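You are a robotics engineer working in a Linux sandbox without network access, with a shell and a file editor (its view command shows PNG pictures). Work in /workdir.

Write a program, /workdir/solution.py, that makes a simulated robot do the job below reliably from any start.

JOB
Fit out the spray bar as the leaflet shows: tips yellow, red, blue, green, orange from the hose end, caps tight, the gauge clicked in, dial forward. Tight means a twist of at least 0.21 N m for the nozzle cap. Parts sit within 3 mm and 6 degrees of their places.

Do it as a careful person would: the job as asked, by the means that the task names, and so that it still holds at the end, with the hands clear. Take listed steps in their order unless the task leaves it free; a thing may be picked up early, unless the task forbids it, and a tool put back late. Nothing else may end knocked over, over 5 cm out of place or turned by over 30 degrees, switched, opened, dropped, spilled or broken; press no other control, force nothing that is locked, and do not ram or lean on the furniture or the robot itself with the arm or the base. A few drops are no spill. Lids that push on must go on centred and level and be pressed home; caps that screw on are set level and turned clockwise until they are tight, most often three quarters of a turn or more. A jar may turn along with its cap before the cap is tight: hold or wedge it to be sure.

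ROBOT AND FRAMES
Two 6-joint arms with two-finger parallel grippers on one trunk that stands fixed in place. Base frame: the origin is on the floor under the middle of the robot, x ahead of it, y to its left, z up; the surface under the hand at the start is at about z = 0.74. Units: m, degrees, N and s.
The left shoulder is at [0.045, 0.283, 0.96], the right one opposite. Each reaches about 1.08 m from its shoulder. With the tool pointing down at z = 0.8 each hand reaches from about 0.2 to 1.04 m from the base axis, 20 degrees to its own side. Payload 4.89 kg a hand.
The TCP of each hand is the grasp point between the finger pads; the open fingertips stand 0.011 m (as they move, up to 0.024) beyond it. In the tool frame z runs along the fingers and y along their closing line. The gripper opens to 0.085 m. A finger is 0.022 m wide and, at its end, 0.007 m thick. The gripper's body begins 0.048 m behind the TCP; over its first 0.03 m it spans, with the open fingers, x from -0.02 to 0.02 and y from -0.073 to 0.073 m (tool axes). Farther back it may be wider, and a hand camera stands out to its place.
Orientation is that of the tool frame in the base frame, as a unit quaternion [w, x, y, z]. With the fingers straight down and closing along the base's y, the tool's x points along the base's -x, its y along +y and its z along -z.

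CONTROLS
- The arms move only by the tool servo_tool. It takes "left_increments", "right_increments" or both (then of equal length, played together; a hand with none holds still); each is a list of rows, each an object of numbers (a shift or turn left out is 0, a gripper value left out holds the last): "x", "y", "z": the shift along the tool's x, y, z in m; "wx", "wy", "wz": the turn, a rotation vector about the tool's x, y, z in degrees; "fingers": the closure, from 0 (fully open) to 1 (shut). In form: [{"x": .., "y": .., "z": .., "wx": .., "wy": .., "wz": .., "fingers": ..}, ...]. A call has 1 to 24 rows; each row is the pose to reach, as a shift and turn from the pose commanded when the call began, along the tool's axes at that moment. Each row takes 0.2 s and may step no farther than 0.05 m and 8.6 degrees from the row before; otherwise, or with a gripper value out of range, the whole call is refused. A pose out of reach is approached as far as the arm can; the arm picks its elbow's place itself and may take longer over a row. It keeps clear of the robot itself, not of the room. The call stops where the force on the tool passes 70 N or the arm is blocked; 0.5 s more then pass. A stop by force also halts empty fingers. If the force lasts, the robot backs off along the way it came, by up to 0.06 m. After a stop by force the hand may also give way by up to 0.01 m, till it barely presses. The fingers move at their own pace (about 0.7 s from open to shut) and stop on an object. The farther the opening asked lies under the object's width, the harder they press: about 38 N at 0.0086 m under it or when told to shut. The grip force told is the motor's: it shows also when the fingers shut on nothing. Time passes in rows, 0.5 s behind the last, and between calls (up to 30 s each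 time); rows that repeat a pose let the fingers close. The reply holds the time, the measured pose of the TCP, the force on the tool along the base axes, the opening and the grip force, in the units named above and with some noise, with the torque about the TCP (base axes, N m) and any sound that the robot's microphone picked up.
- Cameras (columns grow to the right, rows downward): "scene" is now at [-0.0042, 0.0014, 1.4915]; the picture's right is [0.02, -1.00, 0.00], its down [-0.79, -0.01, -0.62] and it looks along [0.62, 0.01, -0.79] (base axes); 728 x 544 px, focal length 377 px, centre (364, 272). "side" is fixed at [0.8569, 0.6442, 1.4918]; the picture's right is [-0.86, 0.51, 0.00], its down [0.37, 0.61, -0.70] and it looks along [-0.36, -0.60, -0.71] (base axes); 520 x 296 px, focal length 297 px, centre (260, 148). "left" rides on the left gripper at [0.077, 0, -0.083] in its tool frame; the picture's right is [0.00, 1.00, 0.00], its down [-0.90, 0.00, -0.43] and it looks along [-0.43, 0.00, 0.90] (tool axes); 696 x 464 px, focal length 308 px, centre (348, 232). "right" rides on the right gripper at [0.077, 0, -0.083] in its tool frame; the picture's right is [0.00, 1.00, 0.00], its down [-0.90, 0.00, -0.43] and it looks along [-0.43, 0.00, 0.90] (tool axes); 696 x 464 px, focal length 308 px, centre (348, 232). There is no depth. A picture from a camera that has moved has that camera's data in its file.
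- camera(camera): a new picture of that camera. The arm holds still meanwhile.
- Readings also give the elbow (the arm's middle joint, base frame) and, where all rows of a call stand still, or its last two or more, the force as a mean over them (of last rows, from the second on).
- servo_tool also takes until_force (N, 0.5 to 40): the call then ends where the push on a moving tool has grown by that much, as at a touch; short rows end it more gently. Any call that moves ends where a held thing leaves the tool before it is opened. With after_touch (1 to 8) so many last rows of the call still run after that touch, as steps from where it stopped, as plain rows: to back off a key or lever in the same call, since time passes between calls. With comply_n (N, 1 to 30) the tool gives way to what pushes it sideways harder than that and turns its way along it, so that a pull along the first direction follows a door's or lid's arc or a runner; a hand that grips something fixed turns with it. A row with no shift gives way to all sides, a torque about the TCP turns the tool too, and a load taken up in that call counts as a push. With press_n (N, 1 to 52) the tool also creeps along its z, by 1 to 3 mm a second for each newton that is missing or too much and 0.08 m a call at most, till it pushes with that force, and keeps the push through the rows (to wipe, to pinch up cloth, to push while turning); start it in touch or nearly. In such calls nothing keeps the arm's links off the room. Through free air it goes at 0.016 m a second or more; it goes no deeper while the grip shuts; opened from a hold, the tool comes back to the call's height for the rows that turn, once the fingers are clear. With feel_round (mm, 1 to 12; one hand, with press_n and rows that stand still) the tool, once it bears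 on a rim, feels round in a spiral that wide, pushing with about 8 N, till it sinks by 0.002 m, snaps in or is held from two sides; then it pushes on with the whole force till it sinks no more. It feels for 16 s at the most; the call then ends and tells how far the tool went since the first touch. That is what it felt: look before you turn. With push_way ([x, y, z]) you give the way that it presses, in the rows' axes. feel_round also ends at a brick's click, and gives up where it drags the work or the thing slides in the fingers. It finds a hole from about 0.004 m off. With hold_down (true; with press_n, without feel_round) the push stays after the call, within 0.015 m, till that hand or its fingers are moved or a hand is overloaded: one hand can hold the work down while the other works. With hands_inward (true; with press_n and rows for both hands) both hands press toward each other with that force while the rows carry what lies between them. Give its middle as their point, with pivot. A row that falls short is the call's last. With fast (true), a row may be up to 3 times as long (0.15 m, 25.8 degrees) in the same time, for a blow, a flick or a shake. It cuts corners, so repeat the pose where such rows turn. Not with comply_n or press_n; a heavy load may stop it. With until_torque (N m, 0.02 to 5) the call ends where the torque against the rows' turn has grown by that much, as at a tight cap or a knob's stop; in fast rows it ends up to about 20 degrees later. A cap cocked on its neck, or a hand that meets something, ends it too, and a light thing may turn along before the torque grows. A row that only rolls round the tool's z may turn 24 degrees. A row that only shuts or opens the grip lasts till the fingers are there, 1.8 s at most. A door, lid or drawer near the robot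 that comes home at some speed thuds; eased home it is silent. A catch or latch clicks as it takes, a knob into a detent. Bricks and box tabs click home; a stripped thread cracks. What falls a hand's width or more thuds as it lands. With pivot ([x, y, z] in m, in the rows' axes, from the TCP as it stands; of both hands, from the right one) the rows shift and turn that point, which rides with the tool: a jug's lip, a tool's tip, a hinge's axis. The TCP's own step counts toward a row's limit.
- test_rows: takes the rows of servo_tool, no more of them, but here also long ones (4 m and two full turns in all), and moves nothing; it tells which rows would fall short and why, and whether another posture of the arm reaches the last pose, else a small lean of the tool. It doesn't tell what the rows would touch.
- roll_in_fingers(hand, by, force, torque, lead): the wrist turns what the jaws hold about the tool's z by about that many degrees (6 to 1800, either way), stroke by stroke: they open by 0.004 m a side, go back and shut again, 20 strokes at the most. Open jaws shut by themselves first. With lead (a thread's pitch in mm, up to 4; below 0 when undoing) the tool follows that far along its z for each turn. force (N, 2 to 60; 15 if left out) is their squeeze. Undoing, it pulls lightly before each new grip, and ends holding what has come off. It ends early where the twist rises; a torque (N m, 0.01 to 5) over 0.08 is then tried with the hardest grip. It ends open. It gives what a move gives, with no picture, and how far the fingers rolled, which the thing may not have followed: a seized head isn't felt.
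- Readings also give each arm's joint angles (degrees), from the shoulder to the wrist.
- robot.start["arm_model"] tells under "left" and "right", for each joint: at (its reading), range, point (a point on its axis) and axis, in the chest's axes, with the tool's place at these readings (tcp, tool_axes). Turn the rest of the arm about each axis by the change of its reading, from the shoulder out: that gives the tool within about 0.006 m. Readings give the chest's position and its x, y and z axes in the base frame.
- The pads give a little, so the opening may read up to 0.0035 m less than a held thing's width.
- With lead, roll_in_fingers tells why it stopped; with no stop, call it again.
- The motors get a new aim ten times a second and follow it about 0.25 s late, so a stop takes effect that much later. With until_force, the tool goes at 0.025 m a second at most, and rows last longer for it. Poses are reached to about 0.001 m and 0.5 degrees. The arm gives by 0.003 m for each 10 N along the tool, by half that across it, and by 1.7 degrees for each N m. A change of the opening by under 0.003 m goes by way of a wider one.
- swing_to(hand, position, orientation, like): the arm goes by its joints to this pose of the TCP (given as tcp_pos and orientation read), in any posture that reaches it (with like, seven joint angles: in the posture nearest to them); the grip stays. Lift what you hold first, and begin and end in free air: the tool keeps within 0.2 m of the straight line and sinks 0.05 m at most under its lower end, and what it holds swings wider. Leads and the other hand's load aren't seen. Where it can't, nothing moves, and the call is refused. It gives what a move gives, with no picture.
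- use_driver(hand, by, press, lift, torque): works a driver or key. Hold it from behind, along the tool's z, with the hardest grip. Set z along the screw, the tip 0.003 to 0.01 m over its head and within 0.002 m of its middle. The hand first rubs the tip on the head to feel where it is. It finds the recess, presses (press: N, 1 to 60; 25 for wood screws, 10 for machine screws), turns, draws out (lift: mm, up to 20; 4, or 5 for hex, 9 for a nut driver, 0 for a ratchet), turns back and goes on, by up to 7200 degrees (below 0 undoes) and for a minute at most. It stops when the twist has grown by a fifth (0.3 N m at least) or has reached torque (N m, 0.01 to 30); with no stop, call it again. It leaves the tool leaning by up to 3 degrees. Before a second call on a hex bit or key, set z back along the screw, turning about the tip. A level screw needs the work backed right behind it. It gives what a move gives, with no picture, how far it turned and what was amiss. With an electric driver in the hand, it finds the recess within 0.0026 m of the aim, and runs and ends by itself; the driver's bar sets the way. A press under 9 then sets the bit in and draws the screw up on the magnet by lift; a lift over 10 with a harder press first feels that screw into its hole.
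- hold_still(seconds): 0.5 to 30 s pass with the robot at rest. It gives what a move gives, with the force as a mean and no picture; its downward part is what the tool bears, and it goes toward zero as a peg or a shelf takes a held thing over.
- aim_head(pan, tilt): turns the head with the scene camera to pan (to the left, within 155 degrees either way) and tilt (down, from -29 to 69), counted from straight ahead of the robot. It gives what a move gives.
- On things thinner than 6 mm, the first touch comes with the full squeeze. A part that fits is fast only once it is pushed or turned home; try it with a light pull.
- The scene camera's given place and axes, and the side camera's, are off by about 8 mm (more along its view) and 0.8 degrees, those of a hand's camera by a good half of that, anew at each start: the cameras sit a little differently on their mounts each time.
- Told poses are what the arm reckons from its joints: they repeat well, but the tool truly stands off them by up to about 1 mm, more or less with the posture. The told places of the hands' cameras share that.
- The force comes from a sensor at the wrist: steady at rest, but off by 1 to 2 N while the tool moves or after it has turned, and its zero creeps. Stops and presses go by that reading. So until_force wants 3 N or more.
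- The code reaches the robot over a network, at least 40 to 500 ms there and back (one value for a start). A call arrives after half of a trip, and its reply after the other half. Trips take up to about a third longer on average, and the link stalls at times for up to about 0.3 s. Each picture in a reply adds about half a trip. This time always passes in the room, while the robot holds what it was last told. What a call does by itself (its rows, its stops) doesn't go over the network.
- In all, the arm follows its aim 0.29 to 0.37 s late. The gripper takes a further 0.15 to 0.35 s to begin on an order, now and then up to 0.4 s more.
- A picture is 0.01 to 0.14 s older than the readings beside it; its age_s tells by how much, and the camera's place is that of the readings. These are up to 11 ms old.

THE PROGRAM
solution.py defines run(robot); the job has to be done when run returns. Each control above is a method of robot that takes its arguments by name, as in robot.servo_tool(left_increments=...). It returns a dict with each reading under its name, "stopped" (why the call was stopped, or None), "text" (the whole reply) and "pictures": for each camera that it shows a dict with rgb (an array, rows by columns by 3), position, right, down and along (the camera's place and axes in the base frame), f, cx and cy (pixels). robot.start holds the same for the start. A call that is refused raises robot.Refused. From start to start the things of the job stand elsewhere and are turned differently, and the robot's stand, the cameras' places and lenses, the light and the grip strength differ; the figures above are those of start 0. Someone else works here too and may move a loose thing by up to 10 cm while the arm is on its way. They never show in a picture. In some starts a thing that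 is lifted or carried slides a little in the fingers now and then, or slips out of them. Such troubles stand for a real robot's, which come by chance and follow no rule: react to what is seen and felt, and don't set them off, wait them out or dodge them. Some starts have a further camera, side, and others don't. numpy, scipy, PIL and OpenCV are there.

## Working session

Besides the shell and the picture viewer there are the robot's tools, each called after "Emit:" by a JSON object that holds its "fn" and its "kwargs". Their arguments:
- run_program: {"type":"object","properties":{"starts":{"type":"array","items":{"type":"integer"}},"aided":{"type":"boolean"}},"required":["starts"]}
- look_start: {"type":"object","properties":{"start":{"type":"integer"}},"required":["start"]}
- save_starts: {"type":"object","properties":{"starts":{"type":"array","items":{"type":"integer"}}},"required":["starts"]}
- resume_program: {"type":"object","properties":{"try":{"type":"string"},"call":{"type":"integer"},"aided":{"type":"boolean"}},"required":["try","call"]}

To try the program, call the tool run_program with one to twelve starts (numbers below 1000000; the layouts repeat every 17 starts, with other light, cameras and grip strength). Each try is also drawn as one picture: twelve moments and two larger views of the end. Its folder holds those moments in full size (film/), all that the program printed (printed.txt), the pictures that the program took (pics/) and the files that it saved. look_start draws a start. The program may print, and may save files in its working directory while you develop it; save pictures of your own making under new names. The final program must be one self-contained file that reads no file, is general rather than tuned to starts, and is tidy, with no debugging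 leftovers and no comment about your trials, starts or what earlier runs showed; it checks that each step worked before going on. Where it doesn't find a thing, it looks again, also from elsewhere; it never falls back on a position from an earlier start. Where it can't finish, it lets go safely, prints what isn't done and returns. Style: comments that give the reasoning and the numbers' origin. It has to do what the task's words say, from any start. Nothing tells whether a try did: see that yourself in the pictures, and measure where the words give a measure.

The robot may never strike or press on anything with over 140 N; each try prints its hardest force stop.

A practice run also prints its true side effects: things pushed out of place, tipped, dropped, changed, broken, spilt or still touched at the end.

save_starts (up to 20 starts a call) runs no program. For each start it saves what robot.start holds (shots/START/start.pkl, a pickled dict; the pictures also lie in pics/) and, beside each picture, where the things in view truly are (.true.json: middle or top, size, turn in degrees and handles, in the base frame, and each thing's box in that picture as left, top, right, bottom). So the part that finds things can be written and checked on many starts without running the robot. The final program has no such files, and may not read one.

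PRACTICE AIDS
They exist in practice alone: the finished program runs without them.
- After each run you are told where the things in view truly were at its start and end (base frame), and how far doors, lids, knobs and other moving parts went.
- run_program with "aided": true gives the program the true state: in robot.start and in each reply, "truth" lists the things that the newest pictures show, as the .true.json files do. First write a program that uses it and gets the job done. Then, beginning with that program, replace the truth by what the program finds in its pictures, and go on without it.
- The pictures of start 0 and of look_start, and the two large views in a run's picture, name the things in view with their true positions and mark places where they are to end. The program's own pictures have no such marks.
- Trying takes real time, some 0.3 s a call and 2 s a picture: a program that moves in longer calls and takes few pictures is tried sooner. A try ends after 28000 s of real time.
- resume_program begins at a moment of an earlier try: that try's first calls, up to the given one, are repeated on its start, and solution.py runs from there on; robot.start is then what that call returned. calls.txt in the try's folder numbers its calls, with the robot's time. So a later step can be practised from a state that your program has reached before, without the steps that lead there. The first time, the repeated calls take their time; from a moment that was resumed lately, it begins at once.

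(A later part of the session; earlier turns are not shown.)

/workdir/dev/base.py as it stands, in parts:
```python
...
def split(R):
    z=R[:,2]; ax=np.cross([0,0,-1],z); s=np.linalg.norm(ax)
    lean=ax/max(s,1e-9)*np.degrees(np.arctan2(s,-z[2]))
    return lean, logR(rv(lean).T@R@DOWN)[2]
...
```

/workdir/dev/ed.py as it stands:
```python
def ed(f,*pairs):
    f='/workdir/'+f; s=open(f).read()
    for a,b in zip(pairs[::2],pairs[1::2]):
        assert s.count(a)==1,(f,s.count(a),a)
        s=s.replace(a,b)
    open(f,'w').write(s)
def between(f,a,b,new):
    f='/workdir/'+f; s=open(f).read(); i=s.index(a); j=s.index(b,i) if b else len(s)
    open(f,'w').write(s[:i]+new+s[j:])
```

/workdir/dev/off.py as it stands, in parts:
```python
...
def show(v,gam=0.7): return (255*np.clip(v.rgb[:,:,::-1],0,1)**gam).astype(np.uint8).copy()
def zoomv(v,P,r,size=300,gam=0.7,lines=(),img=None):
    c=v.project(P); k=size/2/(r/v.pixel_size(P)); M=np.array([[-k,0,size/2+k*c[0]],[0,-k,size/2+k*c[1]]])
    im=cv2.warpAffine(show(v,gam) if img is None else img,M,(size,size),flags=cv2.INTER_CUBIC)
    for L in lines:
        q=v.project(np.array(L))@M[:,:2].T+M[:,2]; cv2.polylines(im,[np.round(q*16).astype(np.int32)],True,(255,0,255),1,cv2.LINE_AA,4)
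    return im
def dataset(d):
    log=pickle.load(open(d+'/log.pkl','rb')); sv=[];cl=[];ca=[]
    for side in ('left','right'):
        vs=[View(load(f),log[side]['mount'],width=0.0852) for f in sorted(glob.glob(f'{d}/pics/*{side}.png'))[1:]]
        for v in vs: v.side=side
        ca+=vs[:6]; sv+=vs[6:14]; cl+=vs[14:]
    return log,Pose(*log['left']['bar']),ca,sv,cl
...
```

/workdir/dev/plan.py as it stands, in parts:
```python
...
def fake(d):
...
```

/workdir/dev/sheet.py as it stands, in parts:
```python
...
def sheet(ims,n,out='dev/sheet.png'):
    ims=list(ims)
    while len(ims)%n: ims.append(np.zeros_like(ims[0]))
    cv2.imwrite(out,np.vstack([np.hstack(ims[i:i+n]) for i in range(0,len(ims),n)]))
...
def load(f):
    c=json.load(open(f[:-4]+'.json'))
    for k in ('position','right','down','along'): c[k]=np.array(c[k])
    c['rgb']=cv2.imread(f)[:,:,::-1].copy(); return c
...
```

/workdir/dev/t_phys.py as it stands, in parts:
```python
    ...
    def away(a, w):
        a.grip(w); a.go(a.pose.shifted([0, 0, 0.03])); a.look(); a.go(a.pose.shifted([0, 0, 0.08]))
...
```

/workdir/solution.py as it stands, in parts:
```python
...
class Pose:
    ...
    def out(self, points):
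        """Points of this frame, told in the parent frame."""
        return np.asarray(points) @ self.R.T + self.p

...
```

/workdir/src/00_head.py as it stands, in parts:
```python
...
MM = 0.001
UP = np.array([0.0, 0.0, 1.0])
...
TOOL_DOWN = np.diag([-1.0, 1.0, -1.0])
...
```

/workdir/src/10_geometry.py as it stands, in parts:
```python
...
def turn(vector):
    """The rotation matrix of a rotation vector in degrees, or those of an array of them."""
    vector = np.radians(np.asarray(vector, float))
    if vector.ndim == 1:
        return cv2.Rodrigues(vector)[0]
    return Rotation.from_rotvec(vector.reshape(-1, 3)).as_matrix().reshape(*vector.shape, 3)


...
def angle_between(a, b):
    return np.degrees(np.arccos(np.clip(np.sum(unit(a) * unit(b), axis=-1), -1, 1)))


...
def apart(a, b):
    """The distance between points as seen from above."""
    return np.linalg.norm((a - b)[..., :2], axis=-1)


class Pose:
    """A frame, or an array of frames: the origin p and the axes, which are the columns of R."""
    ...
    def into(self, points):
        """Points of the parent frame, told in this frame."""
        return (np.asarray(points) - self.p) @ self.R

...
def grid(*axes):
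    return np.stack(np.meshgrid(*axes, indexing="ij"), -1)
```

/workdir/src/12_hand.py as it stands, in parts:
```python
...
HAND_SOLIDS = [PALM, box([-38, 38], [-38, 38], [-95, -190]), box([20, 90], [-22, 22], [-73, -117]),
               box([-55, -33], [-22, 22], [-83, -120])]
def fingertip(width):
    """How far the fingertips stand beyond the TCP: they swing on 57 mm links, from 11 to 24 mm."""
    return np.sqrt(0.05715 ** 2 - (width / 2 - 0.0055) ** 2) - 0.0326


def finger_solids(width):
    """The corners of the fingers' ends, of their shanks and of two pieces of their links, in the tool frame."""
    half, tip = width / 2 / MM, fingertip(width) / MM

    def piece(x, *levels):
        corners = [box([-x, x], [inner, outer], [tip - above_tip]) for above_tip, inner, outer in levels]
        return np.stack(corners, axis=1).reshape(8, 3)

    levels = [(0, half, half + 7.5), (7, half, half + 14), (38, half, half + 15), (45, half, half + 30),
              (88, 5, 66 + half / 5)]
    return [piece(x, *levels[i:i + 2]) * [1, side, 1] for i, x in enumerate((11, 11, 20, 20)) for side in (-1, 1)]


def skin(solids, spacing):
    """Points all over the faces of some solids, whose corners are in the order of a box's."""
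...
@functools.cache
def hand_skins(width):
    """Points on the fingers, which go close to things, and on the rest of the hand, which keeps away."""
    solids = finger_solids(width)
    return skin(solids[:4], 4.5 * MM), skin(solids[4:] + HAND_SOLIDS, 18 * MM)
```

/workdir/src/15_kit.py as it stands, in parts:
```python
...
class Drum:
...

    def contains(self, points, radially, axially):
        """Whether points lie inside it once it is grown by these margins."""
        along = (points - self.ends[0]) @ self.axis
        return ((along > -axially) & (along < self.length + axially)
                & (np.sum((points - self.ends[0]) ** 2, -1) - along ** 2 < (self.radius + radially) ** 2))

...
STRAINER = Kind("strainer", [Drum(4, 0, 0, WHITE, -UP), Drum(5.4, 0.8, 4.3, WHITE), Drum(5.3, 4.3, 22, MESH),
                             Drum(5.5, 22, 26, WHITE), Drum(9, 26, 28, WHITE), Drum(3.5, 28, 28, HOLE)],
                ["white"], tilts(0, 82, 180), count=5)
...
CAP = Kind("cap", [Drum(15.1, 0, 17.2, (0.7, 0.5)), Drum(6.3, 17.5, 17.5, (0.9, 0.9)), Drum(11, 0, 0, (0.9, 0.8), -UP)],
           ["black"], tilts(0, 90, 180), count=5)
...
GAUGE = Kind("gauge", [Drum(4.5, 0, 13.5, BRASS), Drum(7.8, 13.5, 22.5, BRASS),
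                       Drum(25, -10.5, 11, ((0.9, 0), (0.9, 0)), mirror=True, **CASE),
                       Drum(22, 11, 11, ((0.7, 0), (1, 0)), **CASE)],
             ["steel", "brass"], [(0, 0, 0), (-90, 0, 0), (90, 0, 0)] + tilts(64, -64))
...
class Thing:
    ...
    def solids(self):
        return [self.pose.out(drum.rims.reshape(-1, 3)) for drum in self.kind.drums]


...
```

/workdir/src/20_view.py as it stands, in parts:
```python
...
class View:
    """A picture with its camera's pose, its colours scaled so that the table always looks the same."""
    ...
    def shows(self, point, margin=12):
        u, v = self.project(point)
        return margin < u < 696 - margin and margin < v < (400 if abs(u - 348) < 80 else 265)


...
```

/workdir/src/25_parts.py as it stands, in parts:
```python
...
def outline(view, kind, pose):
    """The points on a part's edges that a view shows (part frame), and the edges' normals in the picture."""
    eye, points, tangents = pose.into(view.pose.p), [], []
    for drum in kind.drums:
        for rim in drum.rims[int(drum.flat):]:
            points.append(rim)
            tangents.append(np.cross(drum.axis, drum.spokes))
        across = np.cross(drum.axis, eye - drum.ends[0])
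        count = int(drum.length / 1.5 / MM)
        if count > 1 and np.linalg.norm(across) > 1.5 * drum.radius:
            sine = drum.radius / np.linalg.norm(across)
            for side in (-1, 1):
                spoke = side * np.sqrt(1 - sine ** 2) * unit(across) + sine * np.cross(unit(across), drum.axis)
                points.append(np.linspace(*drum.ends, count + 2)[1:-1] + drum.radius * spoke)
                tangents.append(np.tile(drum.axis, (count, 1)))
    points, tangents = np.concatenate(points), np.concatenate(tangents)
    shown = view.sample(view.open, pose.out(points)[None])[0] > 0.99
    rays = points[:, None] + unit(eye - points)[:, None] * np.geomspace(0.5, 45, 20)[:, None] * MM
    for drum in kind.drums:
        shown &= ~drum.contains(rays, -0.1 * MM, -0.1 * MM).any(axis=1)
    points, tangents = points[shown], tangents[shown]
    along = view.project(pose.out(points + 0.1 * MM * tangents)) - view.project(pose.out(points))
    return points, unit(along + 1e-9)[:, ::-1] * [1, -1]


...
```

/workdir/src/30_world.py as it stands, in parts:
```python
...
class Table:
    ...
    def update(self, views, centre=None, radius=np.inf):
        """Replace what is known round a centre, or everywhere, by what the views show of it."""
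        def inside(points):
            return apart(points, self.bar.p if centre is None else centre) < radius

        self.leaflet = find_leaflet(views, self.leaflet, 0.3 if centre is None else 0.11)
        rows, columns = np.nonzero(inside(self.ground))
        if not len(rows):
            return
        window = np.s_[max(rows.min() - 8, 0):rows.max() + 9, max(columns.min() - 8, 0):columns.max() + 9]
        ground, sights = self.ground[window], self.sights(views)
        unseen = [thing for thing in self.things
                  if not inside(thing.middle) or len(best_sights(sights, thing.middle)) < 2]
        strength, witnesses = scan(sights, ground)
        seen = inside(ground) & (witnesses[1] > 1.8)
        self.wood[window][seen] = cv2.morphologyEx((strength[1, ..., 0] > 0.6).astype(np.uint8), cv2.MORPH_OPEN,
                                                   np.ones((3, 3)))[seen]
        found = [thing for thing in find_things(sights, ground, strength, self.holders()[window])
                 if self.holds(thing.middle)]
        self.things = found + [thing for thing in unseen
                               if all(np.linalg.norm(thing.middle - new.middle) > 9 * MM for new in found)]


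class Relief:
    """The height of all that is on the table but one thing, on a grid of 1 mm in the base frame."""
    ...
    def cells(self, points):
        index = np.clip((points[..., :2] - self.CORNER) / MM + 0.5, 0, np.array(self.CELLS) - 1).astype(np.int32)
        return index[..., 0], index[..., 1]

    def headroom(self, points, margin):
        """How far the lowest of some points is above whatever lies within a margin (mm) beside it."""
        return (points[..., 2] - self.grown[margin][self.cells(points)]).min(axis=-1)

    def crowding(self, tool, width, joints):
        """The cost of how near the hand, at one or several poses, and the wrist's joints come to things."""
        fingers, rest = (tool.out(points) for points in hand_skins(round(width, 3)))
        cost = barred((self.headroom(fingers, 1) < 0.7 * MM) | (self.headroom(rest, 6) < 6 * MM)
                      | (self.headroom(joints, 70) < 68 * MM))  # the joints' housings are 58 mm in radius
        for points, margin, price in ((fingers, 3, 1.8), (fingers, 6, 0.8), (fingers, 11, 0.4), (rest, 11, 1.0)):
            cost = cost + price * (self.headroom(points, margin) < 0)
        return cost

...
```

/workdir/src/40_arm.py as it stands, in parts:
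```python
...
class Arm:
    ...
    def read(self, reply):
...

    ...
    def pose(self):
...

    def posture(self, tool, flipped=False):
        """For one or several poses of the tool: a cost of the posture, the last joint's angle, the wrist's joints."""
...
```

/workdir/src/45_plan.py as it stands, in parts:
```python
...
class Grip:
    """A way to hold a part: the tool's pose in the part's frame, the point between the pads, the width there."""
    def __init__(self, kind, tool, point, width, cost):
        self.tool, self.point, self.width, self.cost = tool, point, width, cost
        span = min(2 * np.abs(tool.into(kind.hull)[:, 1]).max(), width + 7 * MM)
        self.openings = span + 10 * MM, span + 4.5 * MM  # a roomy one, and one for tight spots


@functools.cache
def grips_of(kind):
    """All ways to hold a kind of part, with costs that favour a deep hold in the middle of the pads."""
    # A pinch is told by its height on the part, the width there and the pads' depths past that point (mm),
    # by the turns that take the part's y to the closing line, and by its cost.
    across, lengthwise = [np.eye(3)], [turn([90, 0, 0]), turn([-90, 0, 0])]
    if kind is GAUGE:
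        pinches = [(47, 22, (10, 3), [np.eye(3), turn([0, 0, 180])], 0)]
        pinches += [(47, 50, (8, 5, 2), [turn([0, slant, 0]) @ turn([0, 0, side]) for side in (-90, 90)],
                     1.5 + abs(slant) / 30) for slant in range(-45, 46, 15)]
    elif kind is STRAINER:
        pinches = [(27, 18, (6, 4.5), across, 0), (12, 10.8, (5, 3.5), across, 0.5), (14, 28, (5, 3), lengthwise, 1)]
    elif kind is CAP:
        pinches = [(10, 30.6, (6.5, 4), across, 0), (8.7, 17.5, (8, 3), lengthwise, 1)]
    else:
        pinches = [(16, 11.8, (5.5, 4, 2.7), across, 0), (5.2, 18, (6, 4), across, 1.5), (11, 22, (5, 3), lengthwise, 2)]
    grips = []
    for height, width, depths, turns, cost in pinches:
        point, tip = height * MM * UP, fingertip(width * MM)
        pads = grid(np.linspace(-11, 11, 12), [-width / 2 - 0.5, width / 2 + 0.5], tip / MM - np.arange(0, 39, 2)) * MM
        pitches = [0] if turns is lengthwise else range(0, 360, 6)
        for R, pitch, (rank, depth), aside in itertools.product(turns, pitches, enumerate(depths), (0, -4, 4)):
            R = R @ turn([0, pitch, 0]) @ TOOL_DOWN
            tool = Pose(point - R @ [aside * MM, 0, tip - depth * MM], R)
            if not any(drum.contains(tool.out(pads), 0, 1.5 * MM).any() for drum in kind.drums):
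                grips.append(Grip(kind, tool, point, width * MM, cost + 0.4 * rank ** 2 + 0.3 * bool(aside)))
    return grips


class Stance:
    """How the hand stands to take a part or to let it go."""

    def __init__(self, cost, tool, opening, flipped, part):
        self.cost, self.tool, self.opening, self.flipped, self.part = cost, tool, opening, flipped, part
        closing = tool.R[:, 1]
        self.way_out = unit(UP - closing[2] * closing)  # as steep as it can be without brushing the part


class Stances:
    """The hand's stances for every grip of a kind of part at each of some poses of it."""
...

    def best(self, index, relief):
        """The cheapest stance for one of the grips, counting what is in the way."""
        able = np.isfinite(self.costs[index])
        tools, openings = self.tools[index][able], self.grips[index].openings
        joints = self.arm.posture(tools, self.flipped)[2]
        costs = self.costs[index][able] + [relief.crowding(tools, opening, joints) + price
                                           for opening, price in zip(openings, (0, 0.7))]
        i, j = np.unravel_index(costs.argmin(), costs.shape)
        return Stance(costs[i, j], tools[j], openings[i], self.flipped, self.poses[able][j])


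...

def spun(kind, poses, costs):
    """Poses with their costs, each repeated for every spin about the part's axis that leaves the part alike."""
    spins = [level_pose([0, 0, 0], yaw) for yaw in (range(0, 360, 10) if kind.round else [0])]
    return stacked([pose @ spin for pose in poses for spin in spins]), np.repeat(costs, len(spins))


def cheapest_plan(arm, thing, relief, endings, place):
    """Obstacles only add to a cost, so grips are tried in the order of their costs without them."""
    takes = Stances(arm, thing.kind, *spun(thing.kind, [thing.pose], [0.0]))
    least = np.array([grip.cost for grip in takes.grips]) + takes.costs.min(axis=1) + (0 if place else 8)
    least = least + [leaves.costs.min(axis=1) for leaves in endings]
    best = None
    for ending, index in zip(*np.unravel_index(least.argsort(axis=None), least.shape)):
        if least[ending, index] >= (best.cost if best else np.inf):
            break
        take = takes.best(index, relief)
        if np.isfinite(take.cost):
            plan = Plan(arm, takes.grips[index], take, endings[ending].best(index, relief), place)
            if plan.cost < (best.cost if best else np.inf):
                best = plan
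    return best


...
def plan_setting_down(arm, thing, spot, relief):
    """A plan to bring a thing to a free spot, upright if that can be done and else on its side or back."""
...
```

```bash
cd /workdir; cat > /tmp/e.py <<'E'
exec(open('/workdir/dev/ed.py').read())
ed('src/45_plan.py','''        pads = grid(np.linspace(-11, 11, 12), [-width / 2 - 0.5, width / 2 + 0.5], tip / MM - np.arange(0, 39, 2)) * MM
''','''        # The pads must miss, by 1.5 mm, whatever of the part is wider than the pinch.
        pads = grid(np.arange(-12.5, 13), [-width / 2 - 0.5, width / 2 + 0.5], tip / MM + np.arange(1.5, -38, -1.5)) * MM
''','tool.out(pads), 0, 1.5 * MM)','tool.out(pads), 0, 0)')
E
python3 /tmp/e.py; (OMP_NUM_THREADS=1 python3 dev/plan.py 0 1 2 3 4 > /tmp/o1 2>&1 &  OMP_NUM_THREADS=1 python3 dev/plan.py 5 6 7 8 9 10 > /tmp/o2 2>&1; wait); cat /tmp/o1 /tmp/o2; ls runs/009_start1/pics | head -60 | tr '\n' ' '
```

```text
runs/006_start0
   the yellow tip on neck 1 [127. -41.   8.] T102 r c5.0 w12 o-4 d2.7 take c0.5 lean12 op28 leave c2.6 lean90 FLIP z0.820 T0 0.4s
   the blue tip on neck 3 [ 88. 164.   8.] T102 NONE 0.5s
       down [   1. -213.    0.] l c14.2 w18 o-4 d6.0 take c0.4 lean0 op28 leave c4.0 lean0 z0.750 T102 0.7s
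       down [   1. -213.    0.] r c14.2 w18 o-4 d6.0 take c0.4 lean0 op28 leave c4.0 lean0 z0.750 T102 0.9s
   8.8
runs/008_start10
   the strainer in neck 2 [-158.  -63.    7.] T82 NONE 0.6s
       down [  25. -225.    0.] NONE 1.2s
       down [  25. -225.    0.] NONE 1.7s
   5.1
runs/008_start11
   the yellow tip on neck 1 [-10. -66.  11.] T180 NONE 0.1s
       down [ -86. -216.    0.] NONE 0.9s
       down [ -86. -216.    0.] r c19.3 w18 o-4 d4.0 take c2.2 lean18 op23 leave c6.9 lean60 z0.750 T102 1.5s
   5.6
runs/008_start13
   the blue tip on neck 3 [108.  66.   8.] T102 r c4.8 w12 o-4 d2.7 take c0.3 lean12 op28 leave c2.6 lean90 FLIP z0.819 T0 0.3s
   4.3
runs/008_start16
   the strainer in neck 4 [ 20. -29.  19.] T0 r c1.7 w18 o-4 d6.0 take c0.7 lean18 op28 leave c0.8 lean18 z0.803 T0 2.6s
   6.4
runs/008_start19
   the gauge in the coupler [119.  48.  14.] T90 l c13.3 w50 o4 d8.0 take c5.0 lean11 op62 leave c5.1 lean86 FLIP z0.792 T0 3.7s
       down [ 349. -141.    0.] l c20.3 w50 o4 d8.0 take c5.0 lean11 op62 leave c4.0 lean6 z0.751 T90 4.8s
       down [ 349. -141.    0.] r c20.3 w50 o-0 d5.0 take c4.6 lean23 op62 leave c4.3 lean18 z0.751 T90 6.0s
   11.9
runs/008_start21
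   the strainer in neck 4 [ 3. 61.  7.] T82 l c3.4 w18 o-4 d6.0 take c0.3 lean8 op28 leave c2.8 lean90 FLIP z0.802 T0 0.3s
   the strainer in neck 5 [ 20. -67.   7.] T82 l c7.9 w11 o4 d5.0 take c1.2 lean4 op28 leave c5.9 lean78 FLIP z0.802 T0 0.8s
   4.4
runs/008_start3
   the strainer in neck 4 [103.  76.   7.] T82 r c3.4 w18 o-4 d6.0 take c0.3 lean8 op28 leave c2.8 lean90 FLIP z0.801 T0 0.3s
   4.8
runs/008_start5
   5.0
runs/008_start8
   the blue tip on neck 3 [ 135. -211.    8.] T102 r c4.8 w12 o-4 d2.7 take c0.3 lean12 op28 leave c2.6 lean90 FLIP z0.819 T0 0.1s
   the green tip on neck 4 [ 79. -28.  16.] T0 r c2.0 w12 o-4 d4.0 take c0.8 lean24 op28 leave c0.4 lean24 z0.819 T0 1.7s
   6.4
runs/008_start9
   5.0
000_left.json 000_left.png 000_right.json 000_right.png 000_scene.json 000_scene.png 000_side.json 000_side.png 004_scene.json 004_scene.png 006_left.json 006_left.png 009_left.json 009_left.png 011_left.json 011_left.png 014_left.json 014_left.png 016_left.json 016_left.png 018_left.json 018_left.png 022_right.json 022_right.png 025_right.json 025_right.png 027_right.json 027_right.png 030_right.json 030_right.png 032_right.json 032_right.png 034_right.json 034_right.png 039_left.json 039_left.png 044_left.json 044_left.png 048_left.json 048_left.png 052_left.json 052_left.png 057_left.json 057_left.png 062_left.json 062_left.png 066_left.json 066_left.png 070_left.json 070_left.png 075_left.json 075_left.png 081_left.json 081_left.png 087_left.json 087_left.png 092_left.json 092_left.png 096_left.json 096_left.png 
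```

```bash
cd /workdir; cat > dev/relv.py <<'E'
__name__='x'
exec(open('/workdir/dev/plan.py').read())
def relimg(rel,th,p=None,r=50,size=300):
    i,j=rel.cells(th.middle); h=rel.grown[1][i-r:i+r,j-r:j+r]
    im=cv2.applyColorMap(np.clip((h-0.74)/0.05*255,0,255).astype(np.uint8),cv2.COLORMAP_VIRIDIS); im=cv2.resize(im,(size,size),interpolation=cv2.INTER_NEAREST)
    def px(P): return np.round((((P[:,:2]-rel.CORNER)/MM-[i-r,j-r]+0.5)*size/2/r)[:,::-1]).astype(np.int32)
    for s in th.solids(): cv2.polylines(im,[cv2.convexHull(px(s))],True,(255,255,255))
    if p:
        for s in finger_solids(p.take.opening)[:2]: cv2.polylines(im,[cv2.convexHull(px(p.take.tool.out(s)))],True,(0,0,255))
    return im[::-1,::-1].copy()
E
cat > /tmp/a.py <<'E'
exec(open('/workdir/dev/relv.py').read())
ims=[]
for d,u in (('runs/008_start10',(-158,-63)),('runs/008_start11',(-10,-66)),('runs/008_start21',(20,-67)),('runs/008_start19',(119,48))):
    arms,T=fake(d); th=min(T.things,key=lambda t:np.linalg.norm(T.bar.into(t.middle)[:2]*1000-u))
    rel=Relief(T,th); p=plan_setting_down(arms[1],th,np.array([.45,0,.74]),rel)
    ims.append(relimg(rel,th,p,size=260))
    lg,bar,ca,sv,cl=dataset(d)
    vs=sorted([v for v in cl if v.shows(th.middle)],key=lambda v:np.linalg.norm(v.pose.p-th.middle))[:3]
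    ims+=[zoomv(v,th.middle,0.05,260) for v in vs]
sheet(ims,4)
E
python3 /tmp/a.py
```

```text
(no output)
```

View /workdir/dev/sheet.png

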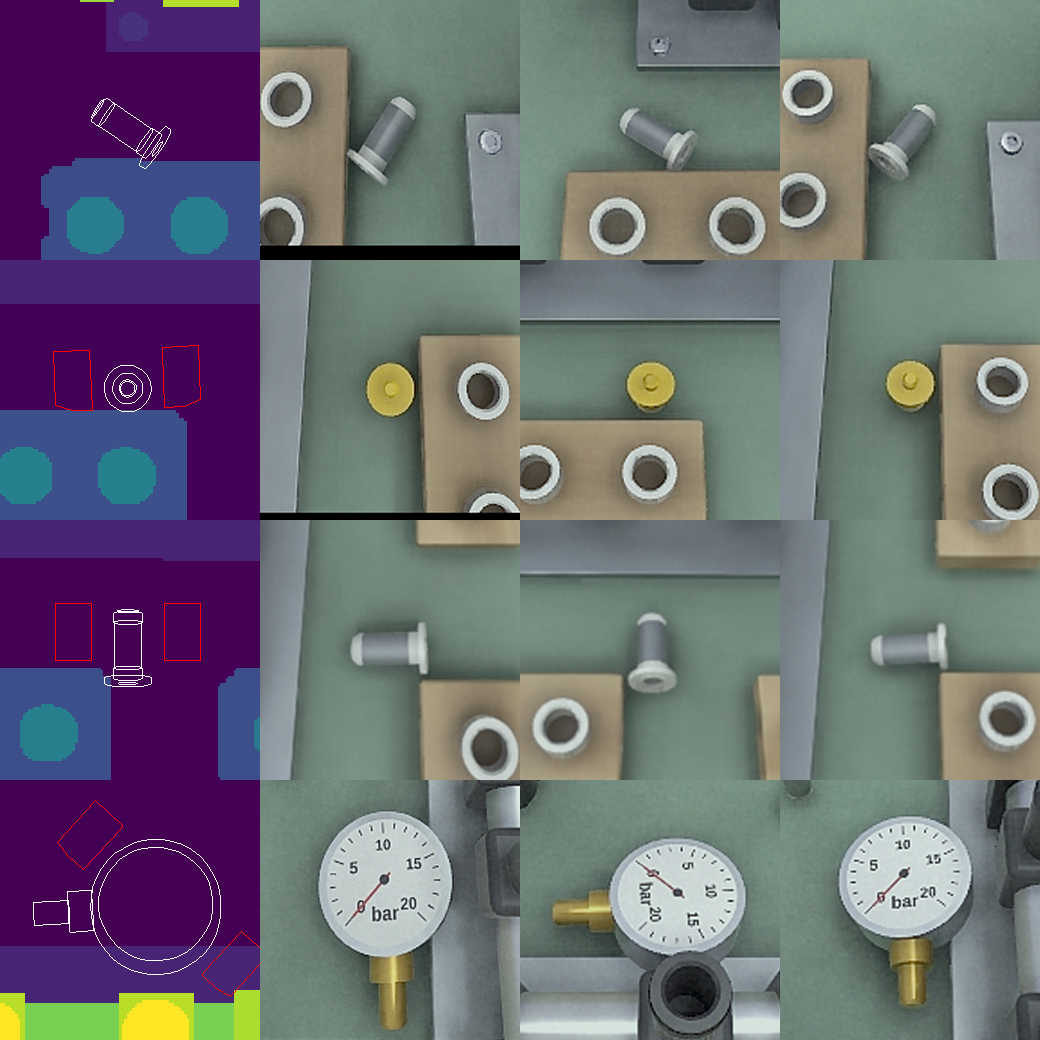

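```bash
cd /workdir; cat > /tmp/e.py <<'E'
exec(open('/workdir/dev/ed.py').read())
ed('src/12_hand.py','''def hand_skins(width):
    """Points on the fingers, which go close to things, and on the rest of the hand, which keeps away."""
    solids = finger_solids(width)
    return skin(solids[:4], 4.5 * MM), skin(solids[4:] + HAND_SOLIDS, 18 * MM)''','''def hand_skins(*widths):
    """Points on the fingers at each of some openings, and on the rest of the hand at the widest."""
    return (skin([solid for width in widths for solid in finger_solids(width)[:4]], 4.5 * MM),
            skin(finger_solids(max(widths))[4:] + HAND_SOLIDS, 18 * MM))''')
ed('src/30_world.py','''    def crowding(self, tool, width, joints):''','''    def crowding(self, tool, widths, joints):''','hand_skins(round(width, 3)))','hand_skins(*np.round(widths, 4)))','strength[1, ..., 0] > 0.6','strength[1, ..., 0] > 0.68')
ed('src/45_plan.py','''        self.openings = span + 10 * MM, span + 4.5 * MM  # a roomy one, and one for tight spots
''','''        # Openings with their costs: a roomy one, a tight one, and one that only clears the part at the pinch.
        self.openings = (span + 10 * MM, 0), (span + 4.5 * MM, 0.7), (width + 4 * MM, 1.5)
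''','''        pinches = [(27, 18, (6, 4.5), across, 0), (12, 10.8, (5, 3.5), across, 0.5), (14, 28, (5, 3), lengthwise, 1)]''',
'''        pinches = [(27, 18, (6, 4.5), across, 0), (12, 10.8, (5, 3.5), across, 0.5), (3, 10.8, (4, 2.7), across, 1.5),
                   (14, 28, (5, 3), lengthwise, 1)]''',
'''    def best(self, index, relief):
        """The cheapest stance for one of the grips, counting what is in the way."""
        able = np.isfinite(self.costs[index])
        tools, openings = self.tools[index][able], self.grips[index].openings
        joints = self.arm.posture(tools, self.flipped)[2]
        costs = self.costs[index][able] + [relief.crowding(tools, opening, joints) + price
                                           for opening, price in zip(openings, (0, 0.7))]
        i, j = np.unravel_index(costs.argmin(), costs.shape)
        return Stance(costs[i, j], tools[j], openings[i], self.flipped, self.poses[able][j])''',
'''    def best(self, index, relief, openings):
        """The cheapest stance for one of the grips with its first few openings, counting what is in the way."""
        able, grip = np.isfinite(self.costs[index]), self.grips[index]
        tools = self.tools[index][able]
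        joints = self.arm.posture(tools, self.flipped)[2]
        costs = self.costs[index][able] + [relief.crowding(tools, (grip.width, opening), joints) + price
                                           for opening, price in grip.openings[:openings]]
        i, j = np.unravel_index(costs.argmin(), costs.shape)
        return Stance(costs[i, j], tools[j], grip.openings[i][0], self.flipped, self.poses[able][j])''',
'takes.best(index, relief)','takes.best(index, relief, 3)','endings[ending].best(index, relief)','endings[ending].best(index, relief, 2)')
E
python3 /tmp/e.py; rm /tmp/tab_*; (OMP_NUM_THREADS=1 python3 dev/plan.py 0 1 2  > /tmp/o1 2>&1 &  OMP_NUM_THREADS=1 python3 dev/plan.py 5 6  > /tmp/o2 2>&1; wait); cat /tmp/o1 /tmp/o2
cat > /tmp/a.py <<'E'
exec(open('/workdir/dev/off.py').read())
d='runs/009_start1'; lg=pickle.load(open(d+'/log.pkl','rb'))
fs=[f for f in sorted(glob.glob(d+'/pics/*.png')) if int(f.split('/')[-1][:3])>36]
print(len(fs)); ims=[]
for k in (0,3,5,7,10,15):
    for j in range(4):
        f=fs[4*k+j]; side='left' if 'left' in f else 'right'
        v=View(load(f),lg[side]['mount'],0.03)
        ims.append(zoomv(v,v.tool.out([0,0,0.035 if j in(1,2) else 0.045]),0.036,165))
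sheet(ims,8)
E
python3 /tmp/a.py
```

```text
runs/006_start0
   the yellow tip on neck 1 [127. -41.   8.] T102 r c5.8 w12 o-4 d2.7 take c1.3 lean12 op28 leave c2.6 lean90 FLIP z0.820 T0 0.6s
   the blue tip on neck 3 [ 88. 164.   8.] T102 NONE 0.7s
       down [   1. -213.    0.] l c14.7 w18 o-0 d6.0 take c1.2 lean0 op28 leave c4.0 lean0 z0.750 T102 1.5s
       down [   1. -213.    0.] r c14.7 w18 o-0 d6.0 take c1.2 lean0 op28 leave c4.0 lean0 z0.750 T102 2.2s
   22.7
runs/008_start10
   the strainer in neck 2 [-158.  -63.    7.] T82 NONE 2.0s
       down [  25. -225.    0.] NONE 4.5s
       down [  25. -225.    0.] NONE 6.6s
   the green tip on neck 4 [ -70. -190.   11.] T0 r c1.5 w12 o-4 d5.5 take c1.2 lean0 op28 leave c0.0 lean0 z0.820 T0 2.5s
   21.4
runs/008_start11
   the yellow tip on neck 1 [-10. -66.  11.] T180 NONE 0.1s
       down [ -83. -213.    0.] NONE 1.8s
       down [ -83. -213.    0.] r c19.3 w18 o-4 d4.0 take c2.2 lean18 op23 leave c6.9 lean60 z0.750 T102 3.1s
   16.5
runs/008_start19
   the cap on neck 4 [11. 57.  9.] T0 l c1.4 w31 o0 d6.5 take c0.1 lean12 op40 leave c1.3 lean12 z0.820 T0 2.4s
   the gauge in the coupler [119.  48.  14.] T90 r c12.1 w50 o-4 d5.0 take c3.4 lean17 op54 leave c5.0 lean82 FLIP z0.792 T0 4.3s
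       down [ 346. -138.    0.] l c19.4 w50 o0 d5.0 take c3.9 lean11 op54 leave c4.0 lean6 z0.751 T90 5.9s
       down [ 346. -138.    0.] r c19.1 w50 o4 d5.0 take c3.3 lean17 op54 leave c4.1 lean12 z0.751 T90 7.5s
   22.4
runs/008_start21
   the strainer in neck 4 [ 3. 61.  7.] T82 l c3.6 w18 o-4 d6.0 take c0.2 lean2 op28 leave c3.0 lean84 FLIP z0.804 T0 0.6s
   the strainer in neck 5 [ 20. -67.   7.] T82 NONE 2.4s
       down [  85. -213.    0.] l c13.9 w11 o0 d4.0 take c0.4 lean2 op28 leave c4.0 lean2 z0.745 T82 3.5s
       down [  85. -213.    0.] r c13.9 w11 o0 d4.0 take c0.4 lean2 op28 leave c4.0 lean2 z0.745 T82 4.5s
   the cap on neck 2 [-172.  227.    9.] T0 l c1.7 w31 o-0 d6.5 take c0.5 lean6 op40 leave c1.2 lean6 z0.820 T0 1.0s
   15.9
64
```

View /workdir/dev/sheet.png

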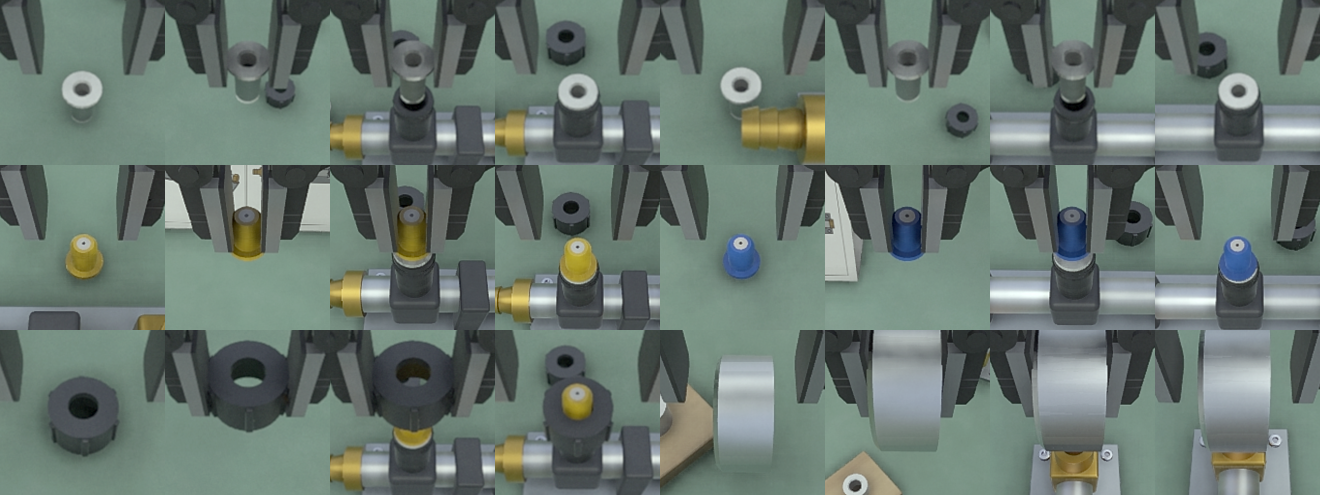

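```bash
cd /workdir; cat > /tmp/a.py <<'E'
exec(open('/workdir/dev/relv.py').read())
for d,u in (('runs/008_start10',(-158,-63)),('runs/006_start0',(88,164))):
    arms,T=fake(d); th=min(T.things,key=lambda t:np.linalg.norm(T.bar.into(t.middle)[:2]*1000-u))
    rel=Relief(T,th); print(th.pose.p,th.pose.R[:,2],T.bar.p,T.bar.into(T.leaflet.p),len(grips_of(th.kind)),[len(x) for x in hand_skins(.01,.02)])
    for a in arms:
        S=Stances(a,th.kind,*spun(th.kind,[th.pose],[0.0])); o=[]
        for i,g in enumerate(S.grips):
            if np.isfinite(S.costs[i]).any():
                s=S.best(i,rel,3); q=g.tool.into(g.point)
                if np.isfinite(s.cost): o.append((round(s.cost,1),round(g.point[2]*1000),round(q[0]*1000),round((fingertip(g.width)-q[2])*1000,1),round(angle_between(s.tool.R[:,2],-UP)),round(s.opening*1000)))
        print(a.side,len(o),[tuple(map(float,x)) for x in sorted(o)[:8]])
E
python3 /tmp/a.py
```

```text
[ 0.6105 -0.0743  0.7449] [-0.5566 -0.8191  0.1392] [ 0.6649 -0.244   0.7396] [0.0811 0.1823 0.    ] 814 [1056, 548]
left 0 []
right 0 []
[ 0.7702 -0.0391  0.7503] [ 0.7947  0.5703 -0.2078] [0.6147 0.0552 0.7401] [-0.066  0.2    0.   ] 493 [1056, 548]
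left 49 [(0.9, 5.0, 0.0, 4.0, 24.0, 28.0), (1.0, 5.0, 0.0, 4.0, 24.0, 28.0), (1.1, 5.0, 0.0, 4.0, 10.0, 28.0), (1.1, 5.0, 0.0, 4.0, 11.0, 28.0), (1.2, 5.0, -4.0, 4.0, 0.0, 28.0), (1.2, 5.0, -4.0, 6.0, 0.0, 28.0), (1.2, 5.0, 0.0, 4.0, 11.0, 28.0), (1.2, 5.0, 0.0, 4.0, 12.0, 23.0)]
right 49 [(0.8, 5.0, 0.0, 4.0, 24.0, 28.0), (1.1, 5.0, 0.0, 4.0, 10.0, 28.0), (1.1, 5.0, 0.0, 4.0, 11.0, 28.0), (1.1, 5.0, 0.0, 4.0, 24.0, 28.0), (1.2, 5.0, -4.0, 4.0, 0.0, 28.0), (1.2, 5.0, -4.0, 4.0, 6.0, 28.0), (1.2, 5.0, -4.0, 6.0, 0.0, 28.0), (1.2, 5.0, -4.0, 6.0, 6.0, 28.0)]
```

```bash
cd /workdir; cat > /tmp/e.py <<'E'
exec(open('/workdir/dev/ed.py').read())
ed('src/12_hand.py','''    """The corners of the fingers' ends, of their shanks and of two pieces of their links, in the tool frame."""''',
'''    """The corners of the fingers' ends, shanks, knuckles, outer links and inner links, in the tool frame."""''',
'''    levels = [(0, half, half + 7.5), (7, half, half + 14), (38, half, half + 15), (45, half, half + 30),
              (88, 5, 66 + half / 5)]
    return [piece(x, *levels[i:i + 2]) * [1, side, 1] for i, x in enumerate((11, 11, 20, 20)) for side in (-1, 1)]''',
'''    # Each level is a height over the fingertips, with the inner and the outer bound there.
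    end, taper, root = (0, half, half + 7.5), (7, half, half + 14), (38, half, half + 15)
    knuckle, outer_joint, inner_joint = (45, half, half + 30), (88, 5, 66 + half / 5), (88, 5, 20 + half / 4)
    pieces = (piece(11, end, taper), piece(11, taper, root), piece(14, root, knuckle), piece(14, knuckle, outer_joint),
              piece(20, root, inner_joint))
    return [solid * [1, side, 1] for solid in pieces for side in (-1, 1)]''')
ed('src/30_world.py','''(self.headroom(rest, 6) < 6 * MM)''','''(self.headroom(rest, 3) < 3 * MM)''',
'''        for points, margin, price in ((fingers, 3, 1.8), (fingers, 6, 0.8), (fingers, 11, 0.4), (rest, 11, 1.0)):
''','''        rest = rest - 6 * MM * UP
        for points, margin, price in ((fingers, 3, 1.8), (fingers, 6, 0.8), (fingers, 11, 0.4), (rest, 6, 4), (rest, 11, 1)):
''')
ed('src/12_hand.py','18 * MM))','14 * MM))')
E
python3 /tmp/e.py; python3 /tmp/a.py | head -3
cat > /tmp/b.py <<'E'
exec(open('/workdir/dev/off.py').read())
d='runs/009_start1'; lg=pickle.load(open(d+'/log.pkl','rb')); ims=[]
for f,w in (('006_left',.0852),('044_left',.0175)):
    v=View(load(f'{d}/pics/{f}.png'),lg['left']['mount'],w); im=show(v,0.55)
    c,_=cv2.findContours((v.open<.5).astype(np.uint8),cv2.RETR_LIST,cv2.CHAIN_APPROX_NONE); cv2.drawContours(im,c,-1,(255,0,255),1); ims.append(im[220:,40:660])
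cv2.imwrite('dev/sheet.png',np.hstack(ims))
E
python3 /tmp/b.py
```

```text
[ 0.6105 -0.0743  0.7449] [-0.5566 -0.8191  0.1392] [ 0.6649 -0.244   0.7396] [0.0811 0.1823 0.    ] 814 [1056, 928]
left 0 []
right 0 []
```

View /workdir/dev/sheet.png

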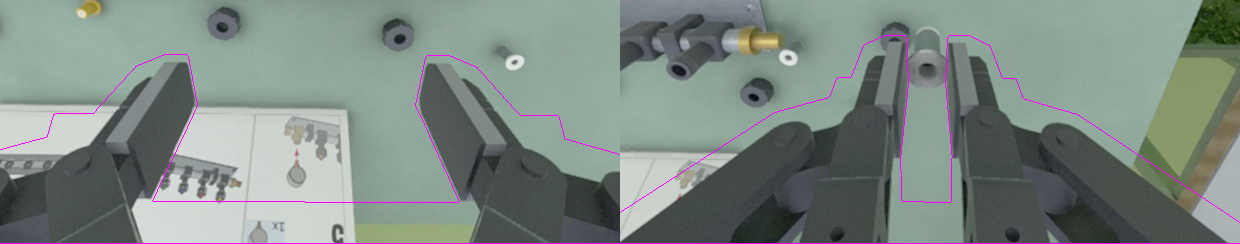

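```bash
cd /workdir; cat > /tmp/e.py <<'E'
exec(open('/workdir/dev/ed.py').read())
ed('src/12_hand.py',"the fingers' ends, shanks,","the fingers' pads, backs,",
'''    end, taper, root = (0, half, half + 7.5), (7, half, half + 14), (38, half, half + 15)
    knuckle, outer_joint, inner_joint = (45, half, half + 30), (88, 5, 66 + half / 5), (88, 5, 20 + half / 4)
    pieces = (piece(11, end, taper), piece(11, taper, root), piece(14, root, knuckle), piece(14, knuckle, outer_joint),
              piece(20, root, inner_joint))''','''    root, knuckle = (38, half, half + 18), (45, half, half + 30)
    pieces = (piece(11, (0, half, half + 7.5), (38, half, half + 7.5)), piece(7.5, (6, half + 7.5, half + 14), root),
              piece(14, root, knuckle), piece(14, knuckle, (88, 5, 66 + half / 5)),
              piece(20, (38, half, half + 15), (88, 5, 20 + half / 4)))''')
E
python3 /tmp/e.py; cat > /tmp/c.py <<'E'
exec(open('/workdir/dev/relv.py').read())
d,u='runs/008_start10',(-158,-63)
arms,T=fake(d); th=min(T.things,key=lambda t:np.linalg.norm(T.bar.into(t.middle)[:2]*1000-u))
rel=Relief(T,th); a=arms[0]
print([(t.kind.name,np.round(T.bar.into(t.middle)*1000)) for t in T.things if apart(t.middle,th.middle)<.07])
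S=Stances(a,th.kind,*spun(th.kind,[th.pose],[0.0])); o=[]
for i,g in enumerate(S.grips):
    for j in np.nonzero(np.isfinite(S.costs[i]))[0]:
        t=S.tools[i][j]; f,r=(t.out(p) for p in hand_skins(g.width,g.width+.004)); q=g.tool.into(g.point)
        o.append([rel.headroom(f,1)*1000,rel.headroom(r,3)*1000,g.point[2]*1000,q[0]*1000,(fingertip(g.width)-q[2])*1000,angle_between(t.R[:,2],-UP),90-angle_between(t.R[:,1],UP)])
o=np.round(np.array(o),1); print(o[np.argsort(-np.minimum(o[:,0]-.7,o[:,1]-3))][:16:2]); k=o[o[:,0]>.5]; print(k[np.argsort(-k[:,1])][:10:2])
E
python3 /tmp/c.py
```

```text
[('strainer', array([-158.,  -63.,    7.])), ('socket', array([-130., -100.,   17.])), ('socket', array([-171., -100.,   17.]))]
[[-1.5 10.7  3.  -4.   2.7 28.   0. ]
 [-0.8  0.6  3.  -4.   2.7 22.   0. ]
 [-2.4 19.7  3.   4.   2.7 12.8 -9.9]
 [-2.4 15.6  3.   4.   2.7 29.5  9.9]
 [-2.6  9.6  3.   4.   4.  28.   0. ]
 [-2.6  9.6  3.  -4.   4.  28.   0. ]
 [-2.7 15.   3.   4.   2.7 10.1 -9.9]
 [-2.9 15.1  3.  -4.   2.7 35.1 -9.9]]
[[  1.  -10.7   3.   -4.    2.7   8.    0. ]
 [  2.5 -11.    3.    4.    2.7   4.    0. ]
 [  2.5 -11.5   3.   -4.    2.7   2.    0. ]
 [  1.2 -12.3   3.   -4.    4.    4.    0. ]
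 [  1.2 -12.8   3.   -4.    4.    2.    0. ]]
```

```bash
cd /workdir; cat > /tmp/e.py <<'E'
exec(open('/workdir/dev/ed.py').read())
between('src/45_plan.py','@functools.cache','class Stance:','''def pinches_of(kind):
    """Where the pads can bear on a part.

    Each pinch is told by the point between the pads, the width there and the depths to which the pads may pass
    that point (all in mm), by the turns that take the part's y to the closing line and its z against the
    tool's, and by a cost.
    """
    def pitched(closing, pitches=range(0, 360, 6), sides=(0, 180)):
        return [closing @ turn([0, pitch, 0]) @ turn([0, 0, side]) for pitch in pitches for side in sides]

    def endwise(slant, cost):
        """From end to end, or from corner to corner, which friction holds within some 15 degrees."""
        along = kind.hull @ turn([slant, 0, 0])[:, 1] / MM
        ends = [kind.hull[np.abs(along - end) < 0.01].mean(axis=0) / MM for end in (along.min(), along.max())]
        pitches = [90] if slant == 90 else [-102, -90, -78, 78, 90, 102]
        return np.mean(ends, axis=0), np.ptp(along), (5, 3), pitched(turn([slant, 0, 0]), pitches), cost

    across = pitched(np.eye(3), sides=[0])
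    if kind is GAUGE:  # by its faces, or by its rim
        return [(47 * UP, 22, (10, 3), pitched(np.eye(3)), 0)] + [
            (47 * UP, 50, (8, 5, 2), pitched(turn([0, slant, 0]) @ turn([0, 0, 90])), 1.5 + abs(slant) / 30)
            for slant in range(-45, 46, 15)]
    if kind is STRAINER:  # by its flange, or by its mesh
        return [(27 * UP, 18, (6, 4.5), across, 0), (12 * UP, 10.8, (5, 3.5), across, 0.5),
                endwise(90, 1), endwise(76, 2), endwise(63, 1.5), endwise(50, 2)]
    if kind is CAP:
        return [(10 * UP, 31, (6.5, 4), across, 0), endwise(90, 1)]
    return [(16 * UP, 11.8, (5.5, 4, 2.7), across, 0), (5.2 * UP, 18, (6, 4), across, 1.5),  # a tip's body, its flange
            endwise(90, 2), endwise(49, 2.5)]


@functools.cache
def grips_of(kind):
    """All ways to hold a kind of part, with costs that favour a deep hold in the middle of the pads."""
    grips = []
    for point, width, depths, turns, cost in pinches_of(kind):
        tip = fingertip(width * MM) / MM
        # The pads must miss, by 1.5 mm, whatever of the part is wider than the pinch.
        pads = grid(np.arange(-12.5, 13), [-width / 2 - 0.5, width / 2 + 0.5], tip + np.arange(1.5, -38, -1.5)) * MM
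        for R, (rank, depth), aside in itertools.product(turns, enumerate(depths), (0, -4, 4)):
            tool = Pose(point * MM, R @ TOOL_DOWN) @ Pose([-aside * MM, 0, (depth - tip) * MM])
            if not any(drum.contains(tool.out(pads), 0).any() for drum in kind.drums):
                grips.append(Grip(kind, tool, point * MM, width * MM, cost + 0.4 * rank ** 2 + 0.3 * bool(aside)))
    return grips


''')
ed('src/15_kit.py','''    def contains(self, points, radially, axially):
        """Whether points lie inside it once it is grown by these margins."""''','''    def contains(self, points, margin):
        """Whether points lie inside it by a margin."""''','(along > -axially) & (along < self.length + axially)','(along > margin) & (along < self.length - margin)','(self.radius + radially)','(self.radius - margin)')
ed('src/25_parts.py','drum.contains(rays, -0.1 * MM, -0.1 * MM)','drum.contains(rays, 0.1 * MM)')
ed('src/45_plan.py','def spun(kind, poses, costs):','def spun(kind, poses, costs, step=10):','range(0, 360, 10) if kind.round','range(0, 360, step) if kind.round',
'*spun(thing.kind, [thing.pose], [0.0]))','*spun(thing.kind, [thing.pose], [0.0], 10 if thing.pose.R[2, 2] > 0.8 else 5))')
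E
python3 /tmp/e.py; (OMP_NUM_THREADS=1 python3 dev/plan.py 0 1 2  > /tmp/o1 2>&1 &  OMP_NUM_THREADS=1 python3 dev/plan.py 5 6  > /tmp/o2 2>&1; wait); cat /tmp/o1 /tmp/o2
```

```text
runs/006_start0
   the yellow tip on neck 1 [127. -41.   8.] T102 r c5.8 w12 o-4 d2.7 take c1.3 lean12 op28 leave c2.6 lean90 FLIP z0.820 T0 1.5s
   the blue tip on neck 3 [ 88. 164.   8.] T102 NONE 2.2s
       down [   1. -213.    0.] l c14.0 w18 o0 d6.0 take c0.5 lean6 op28 leave c4.0 lean6 z0.750 T102 2.8s
       down [   1. -213.    0.] r c14.0 w18 o0 d6.0 take c0.4 lean6 op28 leave c4.0 lean6 z0.750 T102 3.2s
   29.9
runs/008_start10
   the strainer in neck 2 [-158.  -63.    7.] T82 NONE 3.8s
       down [  25. -225.    0.] l c14.7 w30 o4 d5.0 take c0.4 lean1 op40 leave c4.0 lean1 z0.745 T82 7.2s
       down [  25. -225.    0.] r c14.7 w30 o4 d5.0 take c0.4 lean1 op40 leave c4.0 lean1 z0.745 T82 10.9s
   25.7
runs/008_start11
   the yellow tip on neck 1 [-10. -66.  11.] T180 NONE 0.2s
       down [ -83. -213.    0.] l c22.5 w18 o-4 d4.0 take c5.5 lean18 op28 leave c6.8 lean60 z0.750 T102 6.1s
       down [ -83. -213.    0.] r c22.6 w18 o-4 d4.0 take c5.4 lean18 op28 leave c6.9 lean60 z0.750 T102 10.6s
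   34.4
runs/008_start19
   the cap on neck 4 [11. 57.  9.] T0 l c1.4 w31 o0 d6.5 take c0.1 lean12 op40 leave c1.3 lean12 z0.820 T0 3.2s
   the gauge in the coupler [119.  48.  14.] T90 r c12.1 w50 o-4 d5.0 take c3.4 lean17 op54 leave c5.0 lean82 FLIP z0.792 T0 5.2s
       down [ 346. -138.    0.] l c19.4 w50 o4 d5.0 take c3.5 lean17 op54 leave c4.2 lean12 z0.751 T90 7.4s
       down [ 346. -138.    0.] r c19.1 w50 o4 d5.0 take c3.3 lean17 op54 leave c4.1 lean12 z0.751 T90 9.9s
   29.5
runs/008_start21
   the strainer in neck 4 [ 3. 61.  7.] T82 l c3.6 w18 o-4 d6.0 take c0.2 lean2 op28 leave c3.0 lean84 FLIP z0.804 T0 0.9s
   the strainer in neck 5 [ 20. -67.   7.] T82 NONE 4.2s
       down [  85. -213.    0.] l c14.0 w11 o4 d5.0 take c1.2 lean2 op28 leave c4.0 lean2 z0.745 T82 6.4s
       down [  85. -213.    0.] r c14.0 w11 o4 d5.0 take c1.2 lean2 op28 leave c4.0 lean2 z0.745 T82 9.1s
   the cap on neck 2 [-172.  227.    9.] T0 l c1.7 w31 o-0 d6.5 take c0.4 lean12 op40 leave c1.3 lean12 z0.820 T0 1.9s
   28.2
```

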